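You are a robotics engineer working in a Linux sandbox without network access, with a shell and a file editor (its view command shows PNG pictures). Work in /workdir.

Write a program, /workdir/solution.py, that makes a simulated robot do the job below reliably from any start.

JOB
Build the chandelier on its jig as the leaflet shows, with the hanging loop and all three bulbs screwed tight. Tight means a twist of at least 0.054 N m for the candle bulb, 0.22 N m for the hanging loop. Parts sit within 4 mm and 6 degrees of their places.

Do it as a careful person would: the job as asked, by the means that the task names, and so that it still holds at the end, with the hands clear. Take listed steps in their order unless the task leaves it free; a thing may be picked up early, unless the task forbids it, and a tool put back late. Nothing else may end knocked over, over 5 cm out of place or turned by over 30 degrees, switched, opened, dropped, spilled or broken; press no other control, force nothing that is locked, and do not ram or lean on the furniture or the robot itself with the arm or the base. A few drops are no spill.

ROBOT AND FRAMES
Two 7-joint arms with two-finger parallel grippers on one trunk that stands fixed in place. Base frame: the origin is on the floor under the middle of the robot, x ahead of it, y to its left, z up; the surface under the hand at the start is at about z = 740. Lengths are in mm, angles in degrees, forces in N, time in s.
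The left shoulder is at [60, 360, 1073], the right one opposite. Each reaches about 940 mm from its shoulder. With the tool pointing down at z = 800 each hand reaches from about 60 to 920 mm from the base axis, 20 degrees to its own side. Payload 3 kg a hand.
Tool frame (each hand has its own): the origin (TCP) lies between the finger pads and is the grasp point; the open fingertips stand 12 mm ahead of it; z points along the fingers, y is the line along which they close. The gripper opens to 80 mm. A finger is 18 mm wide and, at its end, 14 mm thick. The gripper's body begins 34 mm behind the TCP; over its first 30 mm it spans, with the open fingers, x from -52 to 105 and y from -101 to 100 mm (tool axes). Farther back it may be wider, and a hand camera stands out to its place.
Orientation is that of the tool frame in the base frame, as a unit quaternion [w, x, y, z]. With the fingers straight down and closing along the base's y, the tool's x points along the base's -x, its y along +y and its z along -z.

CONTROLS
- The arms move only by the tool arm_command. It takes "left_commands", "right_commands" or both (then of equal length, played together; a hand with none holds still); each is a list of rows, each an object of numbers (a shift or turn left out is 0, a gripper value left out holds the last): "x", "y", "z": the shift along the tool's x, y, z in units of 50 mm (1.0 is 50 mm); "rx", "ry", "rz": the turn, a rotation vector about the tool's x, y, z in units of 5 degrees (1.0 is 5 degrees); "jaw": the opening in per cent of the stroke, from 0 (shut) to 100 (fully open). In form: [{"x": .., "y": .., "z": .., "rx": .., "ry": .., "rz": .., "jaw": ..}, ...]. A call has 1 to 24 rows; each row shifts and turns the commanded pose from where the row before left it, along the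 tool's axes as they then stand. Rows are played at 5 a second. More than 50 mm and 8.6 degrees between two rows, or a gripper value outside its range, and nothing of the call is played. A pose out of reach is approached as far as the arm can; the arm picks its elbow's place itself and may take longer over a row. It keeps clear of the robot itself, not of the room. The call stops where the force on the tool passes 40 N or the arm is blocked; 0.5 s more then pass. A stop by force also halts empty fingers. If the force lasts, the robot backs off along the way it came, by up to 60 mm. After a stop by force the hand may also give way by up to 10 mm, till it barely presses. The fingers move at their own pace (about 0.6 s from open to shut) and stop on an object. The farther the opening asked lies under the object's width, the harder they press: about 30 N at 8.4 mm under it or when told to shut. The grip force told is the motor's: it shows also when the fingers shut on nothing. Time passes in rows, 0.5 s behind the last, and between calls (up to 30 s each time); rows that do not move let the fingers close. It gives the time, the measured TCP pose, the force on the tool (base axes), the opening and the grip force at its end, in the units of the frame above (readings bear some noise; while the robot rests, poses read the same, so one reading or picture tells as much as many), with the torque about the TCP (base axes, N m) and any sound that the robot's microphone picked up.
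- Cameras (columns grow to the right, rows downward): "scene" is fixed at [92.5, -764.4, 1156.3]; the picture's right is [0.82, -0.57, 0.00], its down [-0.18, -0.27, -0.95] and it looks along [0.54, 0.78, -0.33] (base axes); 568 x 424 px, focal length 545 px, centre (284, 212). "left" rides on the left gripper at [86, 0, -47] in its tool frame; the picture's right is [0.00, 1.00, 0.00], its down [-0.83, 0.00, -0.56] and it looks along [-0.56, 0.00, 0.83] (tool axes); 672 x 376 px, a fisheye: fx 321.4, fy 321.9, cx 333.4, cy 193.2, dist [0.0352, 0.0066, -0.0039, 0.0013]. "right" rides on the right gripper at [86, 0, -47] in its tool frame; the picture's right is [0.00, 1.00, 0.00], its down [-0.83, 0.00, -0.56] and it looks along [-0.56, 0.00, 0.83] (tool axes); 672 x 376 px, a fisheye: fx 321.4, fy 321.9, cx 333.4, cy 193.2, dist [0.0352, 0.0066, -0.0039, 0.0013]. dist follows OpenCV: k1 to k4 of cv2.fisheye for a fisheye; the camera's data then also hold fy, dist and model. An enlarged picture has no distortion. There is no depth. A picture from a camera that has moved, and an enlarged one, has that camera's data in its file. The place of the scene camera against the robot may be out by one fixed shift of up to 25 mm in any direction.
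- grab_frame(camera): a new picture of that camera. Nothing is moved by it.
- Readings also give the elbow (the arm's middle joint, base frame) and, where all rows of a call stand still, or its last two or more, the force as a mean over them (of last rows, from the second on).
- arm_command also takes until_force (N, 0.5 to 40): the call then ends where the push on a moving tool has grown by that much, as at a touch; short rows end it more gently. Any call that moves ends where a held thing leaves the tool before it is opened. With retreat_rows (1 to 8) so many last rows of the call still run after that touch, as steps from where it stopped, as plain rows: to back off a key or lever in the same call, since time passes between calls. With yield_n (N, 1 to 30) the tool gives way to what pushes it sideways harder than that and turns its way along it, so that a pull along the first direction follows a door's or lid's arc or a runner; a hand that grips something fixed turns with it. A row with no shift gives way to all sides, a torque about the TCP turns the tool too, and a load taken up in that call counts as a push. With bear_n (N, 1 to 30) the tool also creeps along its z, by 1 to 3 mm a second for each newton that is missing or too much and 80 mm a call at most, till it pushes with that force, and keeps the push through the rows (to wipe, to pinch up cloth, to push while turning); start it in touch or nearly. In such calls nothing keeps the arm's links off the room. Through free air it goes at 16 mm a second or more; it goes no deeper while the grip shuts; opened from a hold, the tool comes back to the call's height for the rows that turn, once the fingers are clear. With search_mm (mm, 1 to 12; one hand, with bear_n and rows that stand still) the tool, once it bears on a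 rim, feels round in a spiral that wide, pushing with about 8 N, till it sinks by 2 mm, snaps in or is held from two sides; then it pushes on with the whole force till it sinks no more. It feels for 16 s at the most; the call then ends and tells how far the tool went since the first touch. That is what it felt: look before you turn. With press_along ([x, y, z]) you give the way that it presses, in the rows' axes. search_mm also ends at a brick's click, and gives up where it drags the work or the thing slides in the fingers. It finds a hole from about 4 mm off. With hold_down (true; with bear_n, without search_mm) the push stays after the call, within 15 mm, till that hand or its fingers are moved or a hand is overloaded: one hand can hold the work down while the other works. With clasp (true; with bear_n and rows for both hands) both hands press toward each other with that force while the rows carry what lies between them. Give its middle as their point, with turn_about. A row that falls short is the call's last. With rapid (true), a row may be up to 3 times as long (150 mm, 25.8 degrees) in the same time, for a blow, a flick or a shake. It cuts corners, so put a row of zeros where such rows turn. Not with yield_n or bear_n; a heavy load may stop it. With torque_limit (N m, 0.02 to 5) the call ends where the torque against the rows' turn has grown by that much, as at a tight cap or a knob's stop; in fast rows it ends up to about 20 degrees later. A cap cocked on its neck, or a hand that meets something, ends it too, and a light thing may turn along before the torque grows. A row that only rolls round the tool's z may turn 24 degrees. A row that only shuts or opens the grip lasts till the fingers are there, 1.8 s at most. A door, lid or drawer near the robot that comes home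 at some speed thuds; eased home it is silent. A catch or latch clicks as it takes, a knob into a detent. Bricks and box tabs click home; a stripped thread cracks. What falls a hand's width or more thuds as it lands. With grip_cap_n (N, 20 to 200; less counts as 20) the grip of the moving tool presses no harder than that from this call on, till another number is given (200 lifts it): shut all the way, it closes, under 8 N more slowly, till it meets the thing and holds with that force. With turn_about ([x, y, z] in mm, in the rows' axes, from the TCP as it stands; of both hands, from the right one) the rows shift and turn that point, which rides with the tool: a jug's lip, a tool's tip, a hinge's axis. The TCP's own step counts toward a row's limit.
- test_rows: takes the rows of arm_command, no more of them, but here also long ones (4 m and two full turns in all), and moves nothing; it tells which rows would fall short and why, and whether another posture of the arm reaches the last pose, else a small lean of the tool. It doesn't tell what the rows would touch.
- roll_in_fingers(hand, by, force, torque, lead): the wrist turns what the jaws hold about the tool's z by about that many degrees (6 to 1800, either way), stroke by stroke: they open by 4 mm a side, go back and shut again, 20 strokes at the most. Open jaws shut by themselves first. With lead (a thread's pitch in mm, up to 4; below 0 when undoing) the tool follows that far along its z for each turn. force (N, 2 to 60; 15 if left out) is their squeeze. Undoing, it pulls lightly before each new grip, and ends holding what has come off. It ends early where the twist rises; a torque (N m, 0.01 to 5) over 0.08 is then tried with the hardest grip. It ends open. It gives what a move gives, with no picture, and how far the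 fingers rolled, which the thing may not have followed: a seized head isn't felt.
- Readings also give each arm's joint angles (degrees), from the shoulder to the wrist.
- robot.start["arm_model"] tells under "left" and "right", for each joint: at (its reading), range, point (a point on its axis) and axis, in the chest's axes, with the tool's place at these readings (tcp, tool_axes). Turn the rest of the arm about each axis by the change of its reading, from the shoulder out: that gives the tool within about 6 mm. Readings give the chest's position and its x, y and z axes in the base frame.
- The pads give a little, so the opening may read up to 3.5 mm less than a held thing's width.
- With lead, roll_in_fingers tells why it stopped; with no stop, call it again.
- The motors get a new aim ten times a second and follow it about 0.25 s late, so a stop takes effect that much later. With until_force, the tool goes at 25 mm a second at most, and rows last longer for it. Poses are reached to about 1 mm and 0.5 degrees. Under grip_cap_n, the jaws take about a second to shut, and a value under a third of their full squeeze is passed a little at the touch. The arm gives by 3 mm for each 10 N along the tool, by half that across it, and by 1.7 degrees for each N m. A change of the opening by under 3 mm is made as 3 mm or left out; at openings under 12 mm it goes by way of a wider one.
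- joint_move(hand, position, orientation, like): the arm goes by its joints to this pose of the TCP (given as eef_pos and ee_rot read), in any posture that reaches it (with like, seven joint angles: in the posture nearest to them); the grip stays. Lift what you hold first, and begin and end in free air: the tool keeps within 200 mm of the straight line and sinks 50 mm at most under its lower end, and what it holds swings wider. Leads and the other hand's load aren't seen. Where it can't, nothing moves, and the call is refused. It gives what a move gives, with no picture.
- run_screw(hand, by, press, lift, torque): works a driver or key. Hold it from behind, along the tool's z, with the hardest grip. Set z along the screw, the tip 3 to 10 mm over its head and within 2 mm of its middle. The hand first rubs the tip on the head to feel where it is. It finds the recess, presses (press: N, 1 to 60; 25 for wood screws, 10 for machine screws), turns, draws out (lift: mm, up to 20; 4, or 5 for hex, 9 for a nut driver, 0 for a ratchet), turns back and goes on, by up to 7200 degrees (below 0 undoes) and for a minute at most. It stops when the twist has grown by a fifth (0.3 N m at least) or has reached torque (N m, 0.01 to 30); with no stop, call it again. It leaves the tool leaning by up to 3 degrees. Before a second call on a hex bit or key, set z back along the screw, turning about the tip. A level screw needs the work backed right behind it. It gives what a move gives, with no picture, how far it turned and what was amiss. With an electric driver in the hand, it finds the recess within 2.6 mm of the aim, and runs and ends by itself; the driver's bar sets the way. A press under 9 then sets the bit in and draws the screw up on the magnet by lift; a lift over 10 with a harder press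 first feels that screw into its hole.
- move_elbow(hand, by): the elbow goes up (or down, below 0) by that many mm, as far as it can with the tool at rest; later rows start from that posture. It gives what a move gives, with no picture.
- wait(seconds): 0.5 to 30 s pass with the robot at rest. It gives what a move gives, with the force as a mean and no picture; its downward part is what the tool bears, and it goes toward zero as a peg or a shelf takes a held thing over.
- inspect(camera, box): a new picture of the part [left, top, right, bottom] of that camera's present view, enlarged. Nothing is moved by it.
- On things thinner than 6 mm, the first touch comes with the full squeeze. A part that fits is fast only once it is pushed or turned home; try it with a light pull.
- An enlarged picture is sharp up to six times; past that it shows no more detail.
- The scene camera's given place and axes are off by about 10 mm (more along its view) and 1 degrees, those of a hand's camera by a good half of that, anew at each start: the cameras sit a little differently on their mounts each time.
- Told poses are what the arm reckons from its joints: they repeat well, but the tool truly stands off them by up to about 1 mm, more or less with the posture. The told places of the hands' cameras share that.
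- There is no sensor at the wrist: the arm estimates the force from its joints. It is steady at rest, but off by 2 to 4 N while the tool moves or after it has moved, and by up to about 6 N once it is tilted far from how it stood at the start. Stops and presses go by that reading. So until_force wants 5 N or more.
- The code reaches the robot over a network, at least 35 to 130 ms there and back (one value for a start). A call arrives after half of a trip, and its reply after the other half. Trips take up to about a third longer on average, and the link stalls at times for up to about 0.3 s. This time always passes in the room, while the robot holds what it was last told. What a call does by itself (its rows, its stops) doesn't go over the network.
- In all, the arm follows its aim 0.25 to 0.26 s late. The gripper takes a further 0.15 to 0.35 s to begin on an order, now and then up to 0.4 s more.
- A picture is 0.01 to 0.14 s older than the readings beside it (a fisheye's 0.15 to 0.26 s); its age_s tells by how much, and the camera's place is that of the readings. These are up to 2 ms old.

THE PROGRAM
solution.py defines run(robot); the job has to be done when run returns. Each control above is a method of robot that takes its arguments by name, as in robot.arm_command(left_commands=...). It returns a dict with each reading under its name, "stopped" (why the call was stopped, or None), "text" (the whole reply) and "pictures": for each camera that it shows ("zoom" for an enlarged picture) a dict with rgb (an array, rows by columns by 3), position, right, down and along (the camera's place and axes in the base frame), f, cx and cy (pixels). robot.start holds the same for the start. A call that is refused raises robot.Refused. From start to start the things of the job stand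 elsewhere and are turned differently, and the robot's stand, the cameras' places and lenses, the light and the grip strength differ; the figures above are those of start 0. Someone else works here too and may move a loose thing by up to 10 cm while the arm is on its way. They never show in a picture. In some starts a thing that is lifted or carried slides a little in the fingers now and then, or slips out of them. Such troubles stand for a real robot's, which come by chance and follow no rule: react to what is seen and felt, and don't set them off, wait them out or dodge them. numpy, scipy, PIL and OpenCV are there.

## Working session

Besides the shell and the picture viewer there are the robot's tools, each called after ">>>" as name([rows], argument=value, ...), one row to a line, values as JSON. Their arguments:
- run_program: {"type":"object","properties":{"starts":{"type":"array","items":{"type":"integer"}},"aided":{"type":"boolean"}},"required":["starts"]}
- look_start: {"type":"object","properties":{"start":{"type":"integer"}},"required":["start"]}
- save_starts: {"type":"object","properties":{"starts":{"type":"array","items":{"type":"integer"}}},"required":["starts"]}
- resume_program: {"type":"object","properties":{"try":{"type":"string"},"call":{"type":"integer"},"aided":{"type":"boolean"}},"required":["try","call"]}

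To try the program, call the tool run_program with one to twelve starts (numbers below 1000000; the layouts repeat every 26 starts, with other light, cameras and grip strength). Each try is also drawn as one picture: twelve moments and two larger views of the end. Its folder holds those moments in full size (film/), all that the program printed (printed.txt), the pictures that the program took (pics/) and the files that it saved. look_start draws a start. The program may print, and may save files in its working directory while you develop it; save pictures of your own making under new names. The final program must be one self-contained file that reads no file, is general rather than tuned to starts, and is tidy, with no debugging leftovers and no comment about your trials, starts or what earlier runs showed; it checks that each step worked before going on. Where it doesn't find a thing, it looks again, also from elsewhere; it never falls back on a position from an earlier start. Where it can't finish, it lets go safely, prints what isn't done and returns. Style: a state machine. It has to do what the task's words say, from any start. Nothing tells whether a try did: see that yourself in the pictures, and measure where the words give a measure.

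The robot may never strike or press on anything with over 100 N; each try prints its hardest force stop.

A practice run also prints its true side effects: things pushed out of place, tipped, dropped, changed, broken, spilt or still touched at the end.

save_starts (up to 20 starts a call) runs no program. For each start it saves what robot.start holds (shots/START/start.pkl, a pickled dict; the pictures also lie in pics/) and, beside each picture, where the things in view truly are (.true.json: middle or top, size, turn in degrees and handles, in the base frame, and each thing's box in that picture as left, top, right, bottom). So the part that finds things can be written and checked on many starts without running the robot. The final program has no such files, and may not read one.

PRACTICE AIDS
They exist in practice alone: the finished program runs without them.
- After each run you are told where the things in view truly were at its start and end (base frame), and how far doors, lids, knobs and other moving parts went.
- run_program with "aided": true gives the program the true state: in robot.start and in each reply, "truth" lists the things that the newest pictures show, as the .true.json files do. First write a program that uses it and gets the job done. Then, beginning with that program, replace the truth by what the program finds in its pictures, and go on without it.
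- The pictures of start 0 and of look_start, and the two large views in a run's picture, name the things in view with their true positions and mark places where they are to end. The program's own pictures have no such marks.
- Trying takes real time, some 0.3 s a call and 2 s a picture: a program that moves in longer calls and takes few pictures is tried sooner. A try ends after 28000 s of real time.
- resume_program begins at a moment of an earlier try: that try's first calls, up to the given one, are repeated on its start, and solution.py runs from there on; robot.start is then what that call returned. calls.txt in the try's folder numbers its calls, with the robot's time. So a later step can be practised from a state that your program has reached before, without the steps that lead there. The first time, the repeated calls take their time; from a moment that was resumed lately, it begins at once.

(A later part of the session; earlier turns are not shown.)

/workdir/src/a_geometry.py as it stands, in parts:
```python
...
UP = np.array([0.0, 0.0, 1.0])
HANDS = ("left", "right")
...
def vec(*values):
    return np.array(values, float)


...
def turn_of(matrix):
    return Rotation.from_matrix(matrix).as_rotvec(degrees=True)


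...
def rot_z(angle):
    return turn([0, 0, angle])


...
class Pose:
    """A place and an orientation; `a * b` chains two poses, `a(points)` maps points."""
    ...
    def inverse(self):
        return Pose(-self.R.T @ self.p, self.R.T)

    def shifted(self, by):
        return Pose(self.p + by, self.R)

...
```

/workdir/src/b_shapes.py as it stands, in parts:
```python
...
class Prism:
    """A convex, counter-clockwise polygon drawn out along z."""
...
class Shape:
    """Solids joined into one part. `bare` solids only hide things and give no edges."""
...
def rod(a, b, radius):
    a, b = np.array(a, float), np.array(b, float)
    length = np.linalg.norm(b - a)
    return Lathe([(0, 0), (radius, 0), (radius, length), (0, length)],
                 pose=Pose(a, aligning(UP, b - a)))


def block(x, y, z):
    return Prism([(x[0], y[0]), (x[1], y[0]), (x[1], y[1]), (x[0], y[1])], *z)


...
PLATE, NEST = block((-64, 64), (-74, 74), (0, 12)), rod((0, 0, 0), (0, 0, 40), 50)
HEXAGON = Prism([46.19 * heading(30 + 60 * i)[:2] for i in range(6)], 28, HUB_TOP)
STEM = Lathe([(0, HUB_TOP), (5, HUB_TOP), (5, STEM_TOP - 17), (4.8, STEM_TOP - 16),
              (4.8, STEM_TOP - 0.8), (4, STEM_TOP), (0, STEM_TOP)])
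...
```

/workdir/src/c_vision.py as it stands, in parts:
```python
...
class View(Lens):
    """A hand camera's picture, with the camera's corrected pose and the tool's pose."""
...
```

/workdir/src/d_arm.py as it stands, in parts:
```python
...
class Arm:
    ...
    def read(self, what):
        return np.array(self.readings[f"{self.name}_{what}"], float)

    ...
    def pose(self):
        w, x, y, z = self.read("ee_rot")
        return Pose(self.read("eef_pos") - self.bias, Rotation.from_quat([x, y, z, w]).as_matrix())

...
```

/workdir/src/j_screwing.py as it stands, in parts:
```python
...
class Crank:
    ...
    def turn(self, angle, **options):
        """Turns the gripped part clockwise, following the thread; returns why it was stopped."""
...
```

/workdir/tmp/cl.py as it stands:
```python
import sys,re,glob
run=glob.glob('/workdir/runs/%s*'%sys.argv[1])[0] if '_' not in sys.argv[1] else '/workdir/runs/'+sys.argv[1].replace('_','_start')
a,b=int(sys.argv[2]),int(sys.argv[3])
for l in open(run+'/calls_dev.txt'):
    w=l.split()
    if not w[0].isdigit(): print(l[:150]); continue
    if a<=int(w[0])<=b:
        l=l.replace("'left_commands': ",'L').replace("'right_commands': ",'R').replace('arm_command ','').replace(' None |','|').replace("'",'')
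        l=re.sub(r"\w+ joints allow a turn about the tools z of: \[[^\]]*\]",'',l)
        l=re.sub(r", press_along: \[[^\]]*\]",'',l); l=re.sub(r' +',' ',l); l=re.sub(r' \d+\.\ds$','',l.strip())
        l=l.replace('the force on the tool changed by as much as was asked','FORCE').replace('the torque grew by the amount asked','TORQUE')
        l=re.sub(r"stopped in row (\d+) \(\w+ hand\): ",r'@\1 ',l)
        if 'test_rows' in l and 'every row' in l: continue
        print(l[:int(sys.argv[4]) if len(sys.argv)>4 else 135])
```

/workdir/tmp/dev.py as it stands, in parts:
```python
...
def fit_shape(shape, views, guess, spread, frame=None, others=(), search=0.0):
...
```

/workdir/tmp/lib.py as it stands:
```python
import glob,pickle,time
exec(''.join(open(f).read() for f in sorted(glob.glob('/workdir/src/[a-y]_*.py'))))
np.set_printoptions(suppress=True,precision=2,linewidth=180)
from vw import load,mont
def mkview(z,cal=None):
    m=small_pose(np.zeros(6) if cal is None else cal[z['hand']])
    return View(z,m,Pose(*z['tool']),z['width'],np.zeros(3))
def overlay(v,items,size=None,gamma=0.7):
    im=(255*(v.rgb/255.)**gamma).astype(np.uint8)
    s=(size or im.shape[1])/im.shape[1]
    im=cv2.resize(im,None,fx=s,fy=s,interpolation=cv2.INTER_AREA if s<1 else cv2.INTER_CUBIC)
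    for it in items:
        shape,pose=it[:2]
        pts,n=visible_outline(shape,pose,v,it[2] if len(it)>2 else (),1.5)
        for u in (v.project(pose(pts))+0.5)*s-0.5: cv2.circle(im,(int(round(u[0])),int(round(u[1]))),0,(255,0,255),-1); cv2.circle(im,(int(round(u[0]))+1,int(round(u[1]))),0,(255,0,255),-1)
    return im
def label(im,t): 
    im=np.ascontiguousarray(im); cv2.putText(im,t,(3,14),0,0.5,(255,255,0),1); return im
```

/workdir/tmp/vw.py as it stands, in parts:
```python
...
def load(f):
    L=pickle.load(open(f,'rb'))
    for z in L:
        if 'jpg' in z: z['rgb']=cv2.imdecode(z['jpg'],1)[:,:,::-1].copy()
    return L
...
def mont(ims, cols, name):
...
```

View /workdir/tmp/m.png

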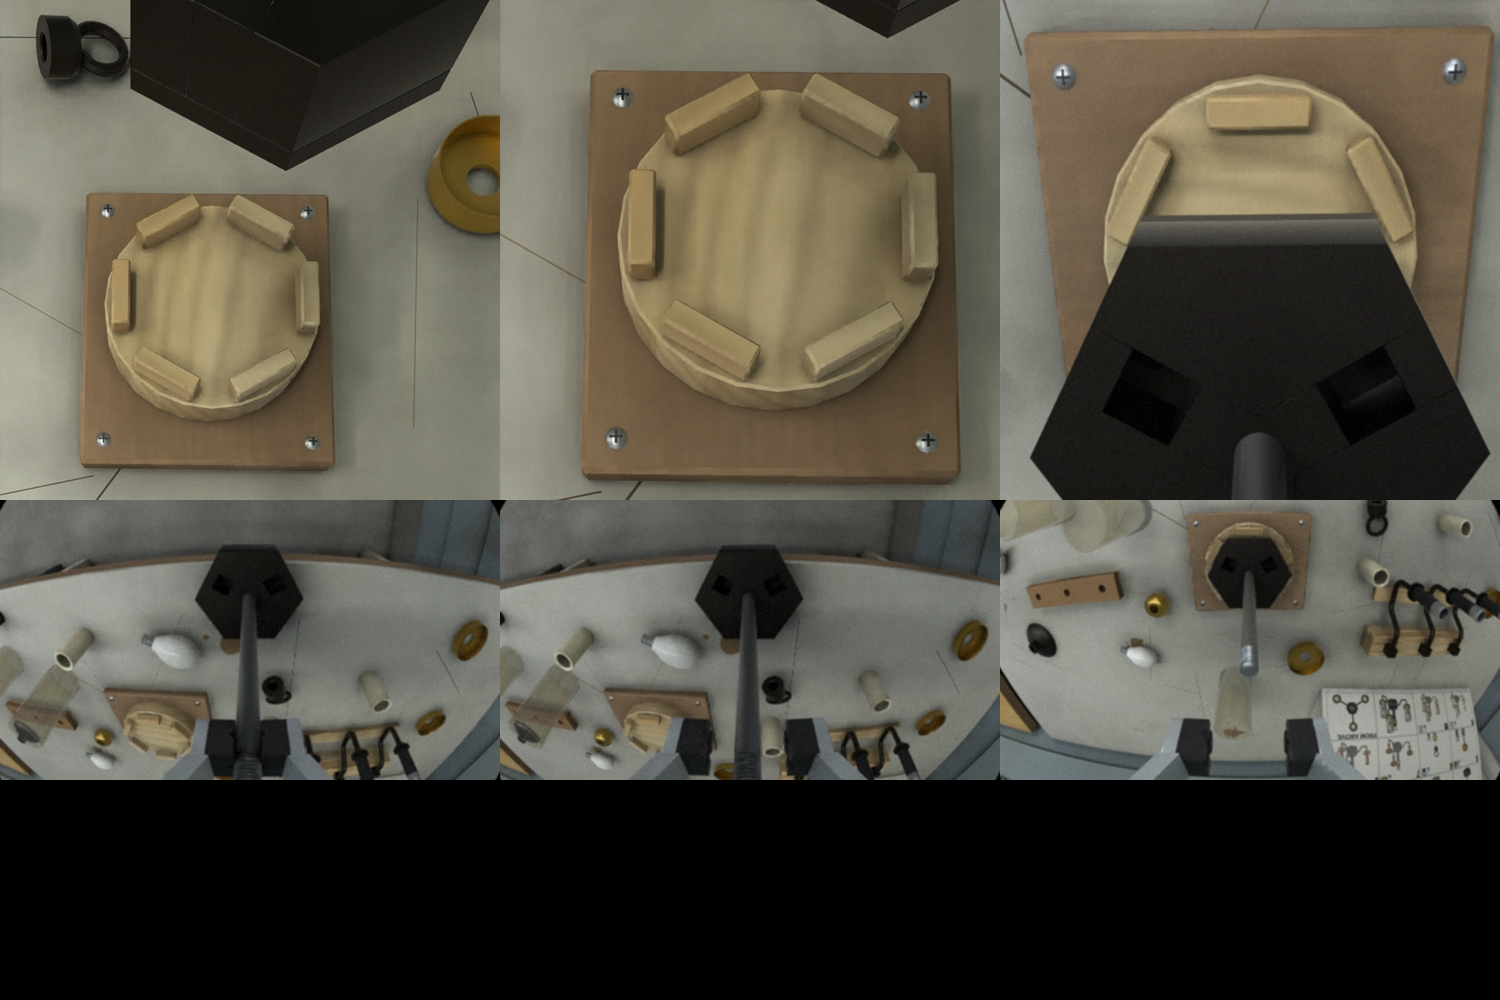

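```bash
cd /workdir; cat tmp/t3.py; ls runs | tail -20; cd tmp; python3 t3.py 2>&1 | cut -c1-420 | head -60
```

```text
import re,sys
for run in sys.argv[1:]:
    D=open('/workdir/runs/%s/dev.txt'%run).read().split('\n'); marks=[l.split() for l in D if l.startswith('## ') and 'call' in l]
    C={int(l.split()[0]):l for l in open('/workdir/runs/%s/calls_dev.txt'%run) if l[0].isdigit()}
    for m,n in zip(marks,marks[1:]):
        if m[1]=='screw':
            out=[]; z=[]
            for c in range(int(m[3]),int(n[3])):
                l=C[c]; g=re.search(r"commands': (\d+)(.*?)\} p \[(.*?)\] F \[(.*?)\] M \[(.*?)\] w (\S+) (\S+)",l)
                if not g: continue
                mz=round(100*float(g[5].split(',')[2])); closed=float(g[7])>5; z.append(g[3].split()[2])
                if not closed:
                    if out and out[-1]!='|': out.append('|')
                else: out.append(('r%s%s:'%(g[1],'!' if 'torque grew' in l else '') if int(g[1])>1 else '')+str(mz))
            print(run,m[6],m[3],'z',z[0],' '.join(out),'->',n[1])
022_start6
022_start8
022_start9
023_start0
024_start1
024_start2
024_start3
024_start4
024_start5
024_start6
024_start7
025_start1
026_start0
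027_start2
028_start3
029_start4
030_start6
031_start0
032_start1
033_start0
```

```bash
cd /workdir/tmp; python3 t3.py 024_start1 024_start4 024_start7 024_start5 024_start2 2>&1 | cut -c1-700 | head -30; grep -n "screw" ../runs/024_start4/dev.txt | head -3
```

```text
024_start1 loop 427 z 981.4 r6:0 1 20 r20:10 | 0 -5 r24:-8 r16:-8 | 5 -2 r24:-7 r6:-9 | 7 0 r24:2 r6:-4 | -7 14 r24:-4 r6:-17 | -5 0 r24:-10 r6:-10 | -3 -10 r24!:-4 -7 17 12 -1 -4 5 6 r14:7 | -9 -4 r24!:4 6 2 12 13 5 8 1 r17:-8 | 2 -5 r24:-7 r6:8 | 17 14 r24:7 r6:-1 | 17 13 r24:-21 r6!:-2 -5 -3 9 -7 -9 24 -22 -7 -8 r2:7 | 12 0 r24:-2 r6:9 | 10 18 r24!:-2 28 57 | -> plan
024_start1 bulb 765 z 909.2 r5:15 16 5 r15:7 | 5 -2 r16:-5 | 1 -3 r16:13 | -2 7 r16:3 | 15 14 r16:4 | 6 3 r16:0 | 0 22 2 16 13 -4 0 1 -5 r15!:8 9 10 7 3 8 6 12 r10:-4 | 4 24 5 6 5 3 2 9 -1 r15:3 | -1 2 r16!:6 12 11 22 30 35 46 | -> plan
024_start1 bulb 909 z 909.5 r2:7 7 4 r15:-3 | -10 5 r17:11 | 5 -10 r18:-21 | -6 3 r17:-7 | -10 1 r18:-13 | -4 0 r18:1 | -12 -1 r17:3 | 1 0 r17!:8 10 10 18 46 48 41 | -> plan
024_start4 loop 469 z 983.6 r5:-5 -2 4 r20:-6 r12:-8 r12:-8 r11:-8 r11:-9 r11:-4 r11:2 r10:-4 r10:-6 r10:-10 r9:-6 r9:-7 r6:-3 r2:-3 | -> recover
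024_start4 loop 490 z 1080.9 1 12 r24:-2 r13:14 | -5 -12 r24!:8 7 7 2 5 5 6 4 r22:2 | 2 12 r24:8 r6:16 | 7 2 r24!:18 21 20 18 21 24 23 19 19 18 15 16 15 16 13 15 15 r7:-2 | -2 5 r24:17 r6:-3 | 5 6 r24:14 r6:14 | 1 5 r24:10 r6:-4 | 4 10 r24:-1 r6:-1 | 20 11 r24:7 r6:11 | 9 5 r24:20 r6:7 | 9 7 r24:9 r6:3 | 17 0 r24!:2 19 9 19 13 20 20 26 24 29 30 13 17 13 20 7 17 16 19 27 r17!:19 38 38 41 | -> plan
024_start4 bulb 839 z 910.1 r2:-8 -9 1 r15:20 | -5 -2 r16:5 | -11 -3 r16:14 | -11 -10 r16!:10 14 13 5 2 8 3 6 r5:-1 | -8 2 r16!:25 15 19 18 15 15 17 15 18 10 12 10 r2:9 | -7 -6 r16:16 | -9 -8 r16:16 | -2 -1 r16!:31 25 28 26 | -> plan
024_start4 bulb 958 z 906.8 r2:-2 | -> recover
024_start4 bulb 961 z 958.1 9 11 r21:-5 | -6 2 r21:20 | 14 27 27 24 24 | -> recover
024_start4 bulb 992 z 960.1 8 14 r17:13 | 6 10 r17:9 | 22 25 23 22 19 | -> recover
024_start4 bulb 1023 z 1076.3 -11 -1 r16:0 | -10 0 r16:-6 | 3 -3 r16:-13 | -2 -2 r16:-5 | -5 -5 r16!:-3 19 71 71 71 | -> plan
024_start4 bulb 1138 z 908.9 r2:-4 -3 -7 r14:1 | -3 -7 r14:-3 | 7 5 r14:9 | -4 -8 r14:-8 | 3 -7 r14:-4 | -4 -2 r14:11 | -8 -7 r14:7 | -7 -7 r14:-5 | -5 -5 r14:-5 | 3 -3 r14!:0 21 42 41 49 | -> plan
024_start7 loop 438 z 982.7 r5:-18 -25 -18 r20:-15 | -25 -18 r24:-33 r16!:-6 -23 -19 -4 -6 -23 -18 -10 r11:-15 | -13 -8 r24:-5 r6:4 | -17 -24 r24!:-30 -8 -22 1 -22 -21 -24 -12 r12:-3 | -10 -5 r24:-20 r6:-11 | -22 -13 r24:-16 r6:-14 | -18 -8 r24:-25 r6:-17 | -37 -8 -23 -9 -31 -26 -26 -19 -30 r24!:-23 -13 -18 -13 -9 -3 -18 -29 r18!:-6 -13 -16 -31 -7 -6 -25 -31 r6!:-24 -7 -23 -15 -16 -17 -26 -14 | -19 -13 r24:-6 r5:-18 | -21 -18 r24:-25 r6:-12 | -27 -12 r24:-9 r6:-31 | -27 -10 r24:-23 r6:-13 | 0 -27 r24!:-29 -12 -16 -12 -7 0 -5 -2 r24!:-21 -8 6 19 28 33 31 42 54 | -> plan
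024_start7 bulb 991 z 910.4 r2:-3 -5 -7 r15:-13 | -19 -12 r15:-26 | -16 -17 r15:-29 | -14 -9 r15:-11 | -6 5 r15:-23 | -9 -14 r15:-19 | -12 -10 r15:-25 | -20 -18 r15:-31 | -22 -13 r15!:-22 -14 10 46 34 25 | -> plan
024_start7 bulb 1097 z 909.5 r5:-12 -14 -18 r15:5 | -7 -10 r15:-10 | -15 -9 r15:-8 | -14 -32 r15!:-14 -9 -30 -26 -19 -6 -11 -11 r7:-8 | -36 -17 r15:-1 | -30 -10 r15:-5 | -10 -23 r15:-11 | -10 -20 r15:-24 | -16 -26 r15!:-25 30 45 43 40 | -> plan
024_start7 bulb 1270 z 908.7 r2:-18 -17 -26 r15:-30 | -21 -32 r19!:-24 -19 -28 -29 -35 -11 -26 -19 | -22 -8 r19:-12 | -5 -25 r19:-24 | -18 -20 r19:-30 | -26 -26 r19:-7 | -13 -26 r19:-19 | -15 -28 r19!:-22 35 61 62 67 | -> plan
024_start5 loop 394 z 983.7 r5:12 13 16 r20:19 r9:20 r9:18 r9:16 r8:24 11 14 11 14 16 17 8 17 22 22 25 15 25 23 12 10 12 r4:10 r2:9 | -> recover
024_start5 loop 425 z 1078.3 -2 -1 r24:3 r11:-6 | -3 -11 r24!:-1 -5 -2 -7 -12 -11 -3 -8 r23:-1 | -4 -1 r24:5 r6:17 | 6 9 r24:-2 r6:6 | -1 -1 r24:-4 r6:9 | 14 3 r24:5 r6:-5 | 11 8 r24:-1 r6:-3 | -2 -5 r24!:16 2 12 2 -8 -3 -1 4 r4:10 | -11 -10 r24!:9 10 7 16 19 13 19 18 17 5 6 8 r24:-1 | 15 -2 r24:-2 r6:-1 | 3 6 r24:-4 r6:13 | -16 -8 r24!:8 8 9 4 2 9 8 6 r19!:-10 7 16 23 28 19 22 29 42 34 39 30 45 43 | -> plan
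265:## screw call 469 t 728.2 loop 
268:## screw call 490 t 749.3 loop 
369:## screw call 839 t 1310.1 bulb 
```

```bash
cd /workdir/tmp; python3 cl.py 024_4 466 492 330; sed -n 262,270p ../runs/024_start4/dev.txt | cut -c1-250
```

```text
466 725.3 {R1} p [610.6 49.3 999.3] F [-0.2 -0.4 -1.4] M [0.01, -0.12, -0.13] w 32.7 43.7| hardest press of base, trunk or arm so far: 44 N stops so far: 1
467 726.1 {R1} p [611.8 49.6 993.7] F [ 0.6 -0.2 -0.2] M [0.05, 0.01, -0.09] w 32.7 44.1| hardest press of base, trunk or arm so far: 44 N stops so far: 1
468 726.8 {R1} p [611.2 49.9 987.2] F [ 0.1 -0.4 -0.4] M [0.08, 0.03, -0.01] w 32.7 43.9| hardest press of base, trunk or arm so far: 44 N stops so far: 1
469 728.2 {R5, until_force: 5} p [612. 50.1 983.6] F [2.6 0.5 0.3] M [0.15, 0.03, -0.05] w 32.7 43.5 @4 FORCE; the commanded pose now lies on the rows line, as far along as the tool got | hardest press of base, trunk or arm so far: 44 N stops so far: 1 @4 FORCE; the commanded pose now lies on the rows line, as far along as the t
470 729.0 {R1} p [611.3 49.9 983.8] F [2.9 0.8 2.3] M [0.09, -0.02, -0.02] w 32.7 44.2| hardest press of base, trunk or arm so far: 44 N stops so far: 1
471 729.8 {R1, torque_limit: 0.25} p [611.8 49.9 983.7] F [ 2.6 -0.2 2.4] M [0.09, 0.04, 0.04] w 32.7 43.6| hardest press of base, trunk or arm so far: 44 N stops so far: 1
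472 732.1 {R20, torque_limit: 0.25} p [612.2 47.8 983.6] F [1.2 1.7 0.3] M [0.06, 0.04, -0.06] w 32.7 43.5| right hand out of reach, approached as far as the arm can: row 9 (row 9: joint 1 at its end (1 is at the shoulder); short by 1.0 mm and 5.0 degrees) hardest press of base, trunk or arm so far: 44 N stops so far: 1
473 732.9 {R12, torque_limit: 0.25} p [612.1 47.3 983.8] F [0.3 3.7 0.2] M [0.0, 0.0, -0.08] w 32.7 43.8| right hand out of reach, approached as far as the arm can: row 1 (row 1: joint 1 at its end (1 is at the shoulder); short by 1.0 mm and 4.0 degrees) hardest press of base, trunk or arm so far: 44 N stops so far: 1
474 733.6 {R12, torque_limit: 0.25} p [612.9 46.4 983.8] F [-0.4 3.2 -0.4] M [0.01, -0.04, -0.08] w 32.7 43.5| right hand out of reach, approached as far as the arm can: row 1 (row 1: joint 1 at its end (1 is at the shoulder); short by 1.0 mm and 4.0 degrees) hardest press of base, trunk or arm so far: 44 N stops so far: 1
475 734.4 {R11, torque_limit: 0.25} p [612.9 45. 984. ] F [-0.1 3.8 -0.2] M [-0.04, -0.06, -0.08] w 32.7 43.4| right hand out of reach, approached as far as the arm can: row 1 (row 1: joint 1 at its end (1 is at the shoulder); short by 1.0 mm and 4.0 degrees) hardest press of base, trunk or arm so far: 44 N stops so far: 1
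476 735.1 {R11, torque_limit: 0.25} p [613.7 44.6 984.1] F [-0.3 3.8 -0.5] M [0.0, -0.17, -0.09] w 32.7 43.2| right hand out of reach, approached as far as the arm can: row 1 (row 1: joint 1 at its end (1 is at the shoulder); short by 1.0 mm and 4.0 degrees) hardest press of base, trunk or arm so far: 44 N stops so far: 1
477 735.9 {R11, torque_limit: 0.25} p [613.5 43.1 984.3] F [ 0.1 2.7 -0.4] M [0.08, -0.04, -0.04] w 32.7 44.5| right hand out of reach, approached as far as the arm can: row 1 (row 1: joint 1 at its end (1 is at the shoulder); short by 1.0 mm and 4.0 degrees) hardest press of base, trunk or arm so far: 44 N stops so far: 1
478 736.6 {R11, torque_limit: 0.25} p [614.8 41.3 984.8] F [ 0.5 2.7 -0.5] M [-0.01, 0.03, 0.02] w 32.7 43.4| right hand out of reach, approached as far as the arm can: row 1 (row 1: joint 1 at its end (1 is at the shoulder); short by 2.0 mm and 4.0 degrees) hardest press of base, trunk or arm so far: 44 N stops so far: 1
479 737.4 {R10, torque_limit: 0.25} p [614.9 40. 985. ] F [ 1.2 3.8 -1.5] M [-0.1, 0.07, -0.04] w 32.7 43.3| right hand out of reach, approached as far as the arm can: row 1 (row 1: joint 1 at its end (1 is at the shoulder); short by 1.0 mm and 4.0 degrees) hardest press of base, trunk or arm so far: 44 N stops so far: 1
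480 738.1 {R10, torque_limit: 0.25} p [615.1 39.8 985. ] F [ 0.7 3.2 -0.4] M [-0.08, -0.07, -0.06] w 32.7 44.1| right hand out of reach, approached as far as the arm can: row 1 (row 1: joint 1 at its end (1 is at the shoulder); short by 1.0 mm and 4.0 degrees) hardest press of base, trunk or arm so far: 44 N stops so far: 1
481 738.9 {R10, torque_limit: 0.25} p [616. 37.2 985.2] F [ 1.8 3.2 -0.1] M [-0.06, 0.11, -0.1] w 32.7 43.5| right hand out of reach, approached as far as the arm can: row 1 (row 1: joint 1 at its end (1 is at the shoulder); short by 1.0 mm and 4.0 degrees) hardest press of base, trunk or arm so far: 44 N stops so far: 1
482 739.6 {R9, torque_limit: 0.25} p [616.1 36.9 985.4] F [ 1.1 2.3 -0.9] M [-0.01, 0.13, -0.06] w 32.7 44.0| right hand out of reach, approached as far as the arm can: row 1 (row 1: joint 1 at its end (1 is at the shoulder); short by 1.0 mm and 4.0 degrees) hardest press of base, trunk or arm so far: 44 N stops so far: 1
483 741.8 {R9, torque_limit: 0.25} p [616.5 26.5 986.4] F [1.1 2.1 0.1] M [-0.01, 0.16, -0.07] w 32.7 43.3| right hand out of reach, approached as far as the arm can: row 6 (row 6: joint 1 at its end (1 is at the shoulder); short by 2.0 mm and 6.0 degrees) hardest press of base, trunk or arm so far: 44 N stops so far: 1
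484 743.5 {R6, torque_limit: 0.25} p [612.1 19.5 986.7] F [-1.6 1.7 -1.7] M [0.09, 0.25, -0.03] w 32.7 43.0| hardest press of base, trunk or arm so far: 44 N stops so far: 1
485 744.5 {R2, torque_limit: 0.25} p [608.2 17.8 986.9] F [-0.5 1.9 -4.2] M [0.01, 0.27, -0.03] w 32.7 42.7| hardest press of base, trunk or arm so far: 44 N stops so far: 1
486 745.8 {R1} p [608.9 17.5 988.4] F [-0.1 -0.4 -0.5] M [-0.02, 0.05, -0.09] w 45.6 0.0| hardest press of base, trunk or arm so far: 44 N stops so far: 1
487 746.5 {R14} p [608.8 17.6 988.3] F [-0.1 -0.5 -0.4] M [0.0, 0.05, -0.1] w 45.6 0.0| right hand out of reach, approached as far as the arm can: row 1 (row 1: joint 1 at its end (1 is at the shoulder); short by 31.0 mm and 2.0 degrees) hardest press of base, trunk or arm so far: 44 N stops so far: 1
488 747.3 {R1} p [608.8 17.6 988.3] F [-0.1 -0.4 -0.4] M [-0.02, 0.04, -0.09] w 45.6 0.1| hardest press of base, trunk or arm so far: 44 N stops so far: 1
489 748.2 {R5} p [ 608.7 16.3 1001.8] F [ 1.8 0.2 -1. ] M [-0.15, 0.26, -0.04] w 45.6 0.1| right hand out of reach, approached as far as the arm can: row 2 (row 2: joint 1 at its end (1 is at the shoulder); short by 6.0 mm and 0.0 degrees) hardest press of base, trunk or arm so far: 44 N stops so far: 1
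490 749.3 wait {seconds: 0.5} p [ 608.6 16.2 1001.9] F [ 1.5 0. -1.1] M [-0.13, 0.22, -0.03] w 45.6 0.1| hardest press of base, trunk or arm so far: 44 N stops so far: 1
491 750.4 {L1} p [ 299. 522.9 1080.9] F [-0.4 0.3 -2. ] M [-0.01, 0.05, -0.08] w 45.6 0.1| hardest press of base, trunk or arm so far: 44 N stops so far: 1
492 test_rows {R24} right hand would fall short: row 1 (row 1: joint 1 at its end (1 is at the shoulder); short by 6.0 mm and 0.0 degrees; another posture of the arm reaches the last pose)
   fit loop [463] at [594.7  45.  974.5] d [-0.8 -0.6 -0.5] r [-0.   0.3  0.2] score 0.74
   fit hub [464] at [610.2  49.3 740. ] d [ 0.8 -1.1  0. ] r [0. 0. 0.] score 0.56
   truth []
## screw call 469 t 728.2 loop 
## recover call 489 t 748.2 loop TROUBLE: the right arm did not get through: out of reach
## plan call 490 t 749.3 loop 
## screw call 490 t 749.3 loop 
   fit loop [501] at [609.4  48.9 947.5] d [-1.   0.3 -1.3] r [0.4 0.2 1.6] score 0.73
   fit loop [645] at [608.8  49.7 938.6] d [-1.5  1.  -2.4] r [-0.1  0.6  1.7] score 0.82
```

```bash
cd /workdir/tmp; cat top.py show.py sub.py; cat ../build.py; grep -h CAL ../runs/*_start0/dev.txt | tail -4
```

```text
from lib import *
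import sys
COL={'arm':(0,0,0),'cover':(60,60,60),'column':(0,0,200),'collar':(200,150,0),'loop':(200,0,0),'cup':(220,180,60),'sleeve':(0,160,0),'bulb':(255,0,255),'shade':(0,200,220),'hub':(120,80,40),'rack':(150,110,70),'strip':(170,130,90),'leaflet':(200,200,200)}
def topview(things,extra=(),scale=0.5,title=''):
    im=np.full((int(800*scale),int(1400*scale),3),255,np.uint8)
    def px(p): return (np.c_[(700-p[:,1]),(1000-p[:,0])]*scale).astype(int)
    for t in sorted(things,key=lambda t:t.kind not in('leaflet','rack','strip','hub')):
        u=px(t.surface(2.5)); ok=(u>=0).all(1)&(u<im.shape[1::-1]).all(1); im[u[ok,1],u[ok,0]]=COL.get(t.kind,(0,0,0))
    for c,col in extra:
        u=px(c); ok=(u>=0).all(1)&(u<im.shape[1::-1]).all(1); im[u[ok,1],u[ok,0]]=col
    cv2.putText(im,title,(3,14),0,0.5,(255,0,0),1)
    return im
def stock(s): return [Thing(k,Pose(p,R)) for k,p,R in pickle.load(open('/workdir/tmp/stock%d.pkl'%s,'rb'))]
if __name__=='__main__':
    mont([topview(stock(s),title=str(s)) for s in (0,3,5,7,15,16,20,21)],2,'a.png')
import sys
from lib import *
def shrunk(data,scale):
    if scale>=1: return data
    rgb=cv2.resize(data['rgb'],None,fx=scale,fy=scale,interpolation=cv2.INTER_AREA)
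    return dict(data,rgb=rgb,f=data['f']*scale,cx=(data['cx']+.5)*scale-.5,cy=(data['cy']+.5)*scale-.5)
def loadv(run,n,point=None,res=5):
    z=pickle.load(open('/workdir/runs/%s/v%04d.pkl'%(run,n),'rb')); z['rgb']=cv2.imdecode(z['jpg'],1)[:,:,::-1].copy()
    if point is not None: z=shrunk(z,res*np.linalg.norm(z['position']-point)/z['f'])
    v=View(z,Pose(*z['mount']),Pose(*z['tool']),z['width'],z.get('bias',np.zeros(3))); v.n=n; return v
SHAPES['hub']=Shape(HEXAGON,STEM); SHAPES['stem']=Shape(STEM)
def show(run,ns,cols=3,size=500,out='/workdir/tmp/a.png',fit=True):
    try: F=pickle.load(open('/workdir/runs/%s/fits.pkl'%run,'rb'))
    except Exception: F=[]
    ims=[]
    for n in ns:
        v=loadv(run,n)
        items={}
        for f in F:
            if n in f[1] and f[0] in SHAPES and fit: items[(f[0],tuple((f[3][0]/15).round()))]=(SHAPES[f[0]],Pose(*f[3]))
        s=size*v.rgb.shape[1]/max(v.rgb.shape[:2])
        ims.append(label(overlay(v,list(items.values()),s),str(n)))
    mont(ims,cols,out)
if __name__=='__main__':
    a=sys.argv
    show(a[1],[int(x) for x in a[4:] if x!='-'],int(a[2]),int(a[3]),fit='-' not in a)
def sub(f,a,b,n=1):
    f=f if f.startswith('/') else '/workdir/src/'+f
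    s=open(f).read(); assert s.count(a)>=1,(f,a); open(f,'w').write(s.replace(a,b) if n==0 else s.replace(a,b,n))
import sys,glob
parts=[open(f).read().rstrip('\n')+'\n' for f in sorted(glob.glob('/workdir/src/*.py'))]
parts+=[open('/workdir/tmp/'+f).read() for f in sys.argv[1:]]
src='\n\n'.join(parts)
compile(src,'solution.py','exec')
open('/workdir/solution.py','w').write(src)
print(len(src.split('\n')),'lines')
CAL right [-8.   0.5 -3.8] [0.48, -0.22, -0.71] [ 0.   0.  -1.4] [559.5  49.8 740. ] [0.  0.  0.1]
CAL left [1.  2.9 4.4] [-0.18, -0.61, 0.0] [-2.   0.6 -0.5] [559.5  49.8 740. ] [0.  0.  0.1]
CAL left [-0.   3.4  5.1] [-0.11, -0.43, 0.05] [-1.9  0.6 -0.9] [559.6  49.7 740. ]
CAL right [-7.1  0.4 -5.2] [0.46, -0.39, -0.5] [ 0.  0. -1.] [559.6  49.7 740. ]
```

```bash
cd /workdir/tmp; cat lib.py | head -40; cat > t7.py <<'E'
from show import *
run='033_start0'
M={'right':(Pose([-7.1,0.4,-5.2],turn([0.46,-0.39,-0.5])),vec(0,0,-1)),'left':(Pose([0,3.4,5.1],turn([-0.11,-0.43,0.05])),vec(-1.9,0.6,-0.9))}
def lv(n):
    z=pickle.load(open('/workdir/runs/%s/v%04d.pkl'%(run,n),'rb')); z['rgb']=cv2.imdecode(z['jpg'],1)[:,:,::-1].copy()
    m,b=M[z['hand']]; return View(z,m,Pose(z['tool'][0]-b,z['tool'][1]),z['width'],b)
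vs=[lv(n) for n in (19,18,21)]
g=Pose((559.6,49.7,740))
f=fit_shape(Shape(PLATE,bare=(NEST,)),vs[:1],g,[3,3,3,1,1,3],search=8); print(f.pose.p,turn_of(f.pose.R),f.score); g=f.pose
def blocks(a,b,l,lo,hi): return Shape(*[Prism([(a,-l),(b,-l),(b,l),(a,l)],lo,hi,Pose(R=rot_z(60*i))) for i in range(6)],bare=(rod((0,0,0),(0,0,30),52),))
from scipy.optimize import minimize
best=None
for x0 in ([40.5,48.5,16,30,40],[41,49,16,30,42],[41,49,15,30,38]):
    r=minimize(lambda x:-fit_shape(blocks(*x),vs[:1],g,[.3,.3,.3,0,0,.3]).score,x0,method='Nelder-Mead',options=dict(maxfev=150,initial_simplex=np.r_[[x0],np.array(x0)+np.eye(5)*0.8])); print(r.x.round(2).tolist(),r.fun)
    if best is None or r.fun<best.fun: best=r
S=blocks(*best.x)
h=fit_shape(Shape(HEXAGON,STEM),vs[2:],Pose((559.6,49.7,875)),[3,3,3,1,1,3],search=8); print(h.pose.p,turn_of(h.pose.R),h.score)
mont([overlay(vs[0],[(S,g),(Shape(PLATE),g)],750),overlay(vs[2],[(S,g),(Shape(HEXAGON,STEM),h.pose)],750)],2,'a.png')
for n in (9,41):
    v=lv(n); print(n,v.tool.p)
E
python3 t7.py
```

```text
import glob,pickle,time
exec(''.join(open(f).read() for f in sorted(glob.glob('/workdir/src/[a-y]_*.py'))))
np.set_printoptions(suppress=True,precision=2,linewidth=180)
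from vw import load,mont
def mkview(z,cal=None):
    m=small_pose(np.zeros(6) if cal is None else cal[z['hand']])
    return View(z,m,Pose(*z['tool']),z['width'],np.zeros(3))
def overlay(v,items,size=None,gamma=0.7):
    im=(255*(v.rgb/255.)**gamma).astype(np.uint8)
    s=(size or im.shape[1])/im.shape[1]
    im=cv2.resize(im,None,fx=s,fy=s,interpolation=cv2.INTER_AREA if s<1 else cv2.INTER_CUBIC)
    for it in items:
        shape,pose=it[:2]
        pts,n=visible_outline(shape,pose,v,it[2] if len(it)>2 else (),1.5)
        for u in (v.project(pose(pts))+0.5)*s-0.5: cv2.circle(im,(int(round(u[0])),int(round(u[1]))),0,(255,0,255),-1); cv2.circle(im,(int(round(u[0]))+1,int(round(u[1]))),0,(255,0,255),-1)
    return im
def label(im,t): 
    im=np.ascontiguousarray(im); cv2.putText(im,t,(3,14),0,0.5,(255,255,0),1); return im
[559.82  47.83 742.78] [-0.97 -0.17 -0.33] 0.86711363321183
[41.16, 48.57, 15.3, 29.22, 40.77] -0.7194084918585931
[41.04, 48.39, 15.27, 31.5, 41.83] -0.6787339668864125
[41.4, 48.82, 15.42, 29.2, 38.58] -0.731176956512312
[561.18  49.27 874.68] [ 0.36 -0.93  0.33] 0.7982862633950599
9 [562.   49.3 935.7]
41 [ 561.2   49.3 1000.8]
```

View /workdir/tmp/a.png

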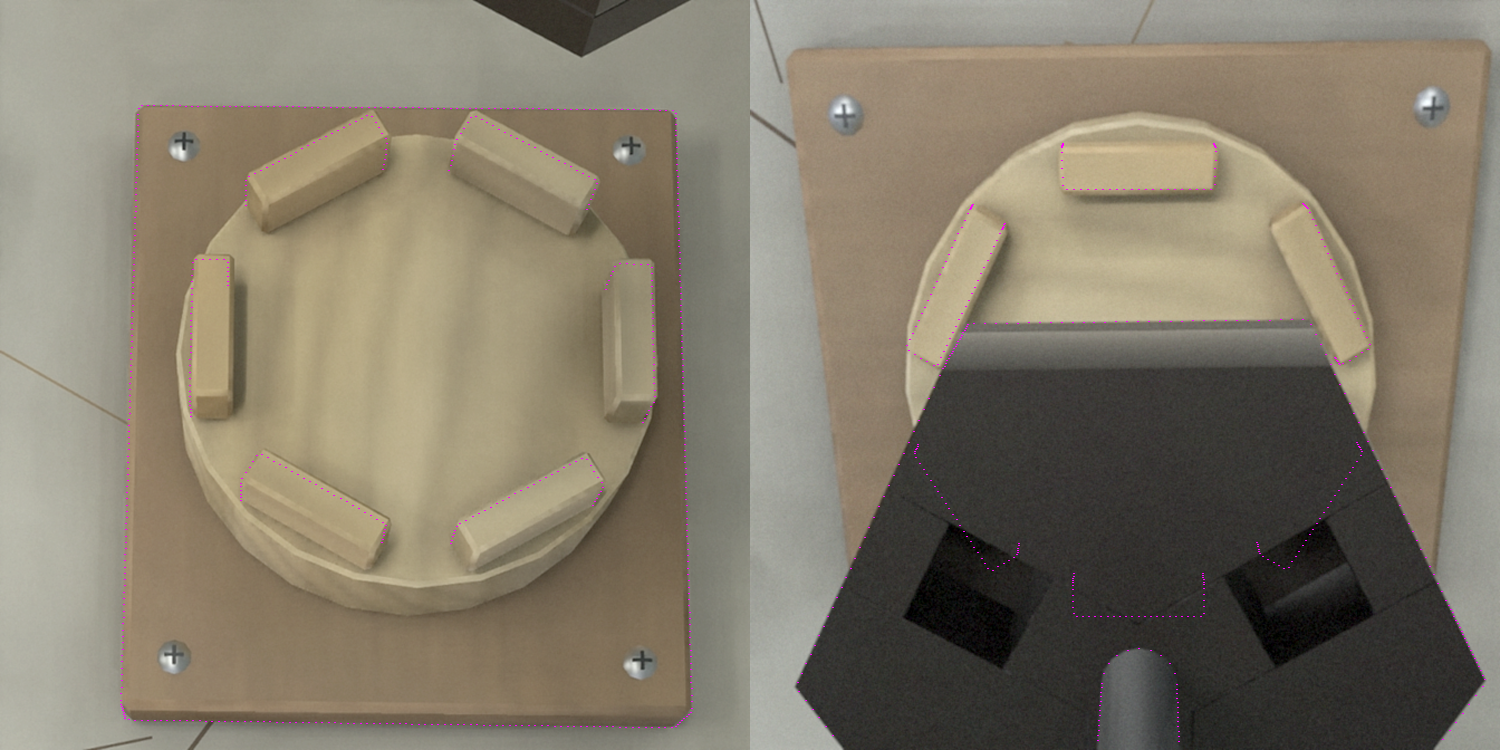

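```bash
cd /workdir/tmp; cat > t8.py <<'E'
from show import *
from scipy.optimize import minimize
import re
out=[]
for run in ('024_start4','024_start7','024_start1'):
    D=open('/workdir/runs/%s/dev.txt'%run).read()
    F=pickle.load(open('/workdir/runs/%s/fits.pkl'%run,'rb'))
    st=pickle.load(open(sorted(glob.glob('/workdir/runs/%s/st0*.pkl'%run))[0],'rb'))
    ns=sorted({f[1][0] for f in F if f[0]=='hub' and f[1][0]<st['call']})
    hub=[Pose(p,R) for k,p,R in st['things'] if k=='hub'][0]
    vs=[]
    for n in ns:
        z=pickle.load(open('/workdir/runs/%s/v%04d.pkl'%(run,n),'rb')); z['rgb']=cv2.imdecode(z['jpg'],1)[:,:,::-1].copy()
        m,b=st['arms'][HANDS.index(z['hand'])][:2]
        v=View(z,Pose(*m),Pose(z['tool'][0]-b,z['tool'][1]),z['width'],b)
        h=fit_shape(Shape(HEXAGON,STEM,bare=(PLATE,NEST)),[v],hub,[1,1,1,.2,.2,.5])
        v.pose=hub*h.pose.inverse()*v.pose; vs.append(v)
    vs=vs[::2]
    for yaw in (0,-60):
        g=hub*Pose(R=rot_z(yaw)); f=fit_shape(Shape(PLATE,bare=(NEST,HEXAGON)),vs,g,[1,1,1,0,0,2]); 
        if f.score>0.4: break
    print(run,yaw,f.pose.p-hub.p,turn_of(f.pose.R@g.R.T),f.score)
    def pl(x): return Shape(block((-x[0],x[0]),(-x[1],x[1]),(x[3],x[2])),bare=(NEST,HEXAGON))
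    x0=np.array([64,74,12,0.]); r=minimize(lambda x:-fit_shape(pl(x),vs[:5],f.pose.shifted(-UP*(f.pose.p[2]-740)),[.3,.3,0,0,0,.3]).score,x0,method='Nelder-Mead',options=dict(maxfev=70,initial_simplex=np.r_[[x0],x0+np.eye(4)*0.8])); print(r.x.round(2).tolist(),r.fun)
    def blocks(a,b,l,hi): return Shape(*[Prism([(a,-l),(b,-l),(b,l),(a,l)],30,hi,Pose(R=rot_z(60*i))) for i in range(6)],bare=(rod((0,0,0),(0,0,31),52),HEXAGON))
    x0=np.array([40.5,48.5,15,41]); r=minimize(lambda x:-fit_shape(blocks(*x),vs[:5],f.pose.shifted(-UP*(f.pose.p[2]-740)),[.3,.3,0,0,0,.3]).score,x0,method='Nelder-Mead',options=dict(maxfev=60,initial_simplex=np.r_[[x0],x0+np.eye(4)*0.8])); print(r.x.round(2).tolist(),r.fun)
E
time python3 t8.py
```

```text
024_start4 0 [-0.7   0.26  1.81] [-0.   -0.    0.04] 0.6089228317572404
[64.93, 74.95, 10.75, -0.15] -0.9145307600408801
[41.18, 48.97, 15.45, 41.13] -0.653544451691656
024_start7 0 [-0.4   0.29  1.92] [-0.   -0.    0.04] 0.6159008543350372
[64.95, 74.91, 10.89, -0.25] -0.9127660478064741
[41.37, 48.51, 15.04, 40.9] -0.5233055038187678
024_start1 0 [-0.74  0.31  1.68] [-0.    0.    0.03] 0.6595728962186342
[64.94, 74.94, 10.77, 2.29] -0.9146846268506337
[41.19, 49.0, 15.28, 41.0] -0.5779098875368324
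real	1m49.883s
user	1m49.752s
sys	0m0.292s
```

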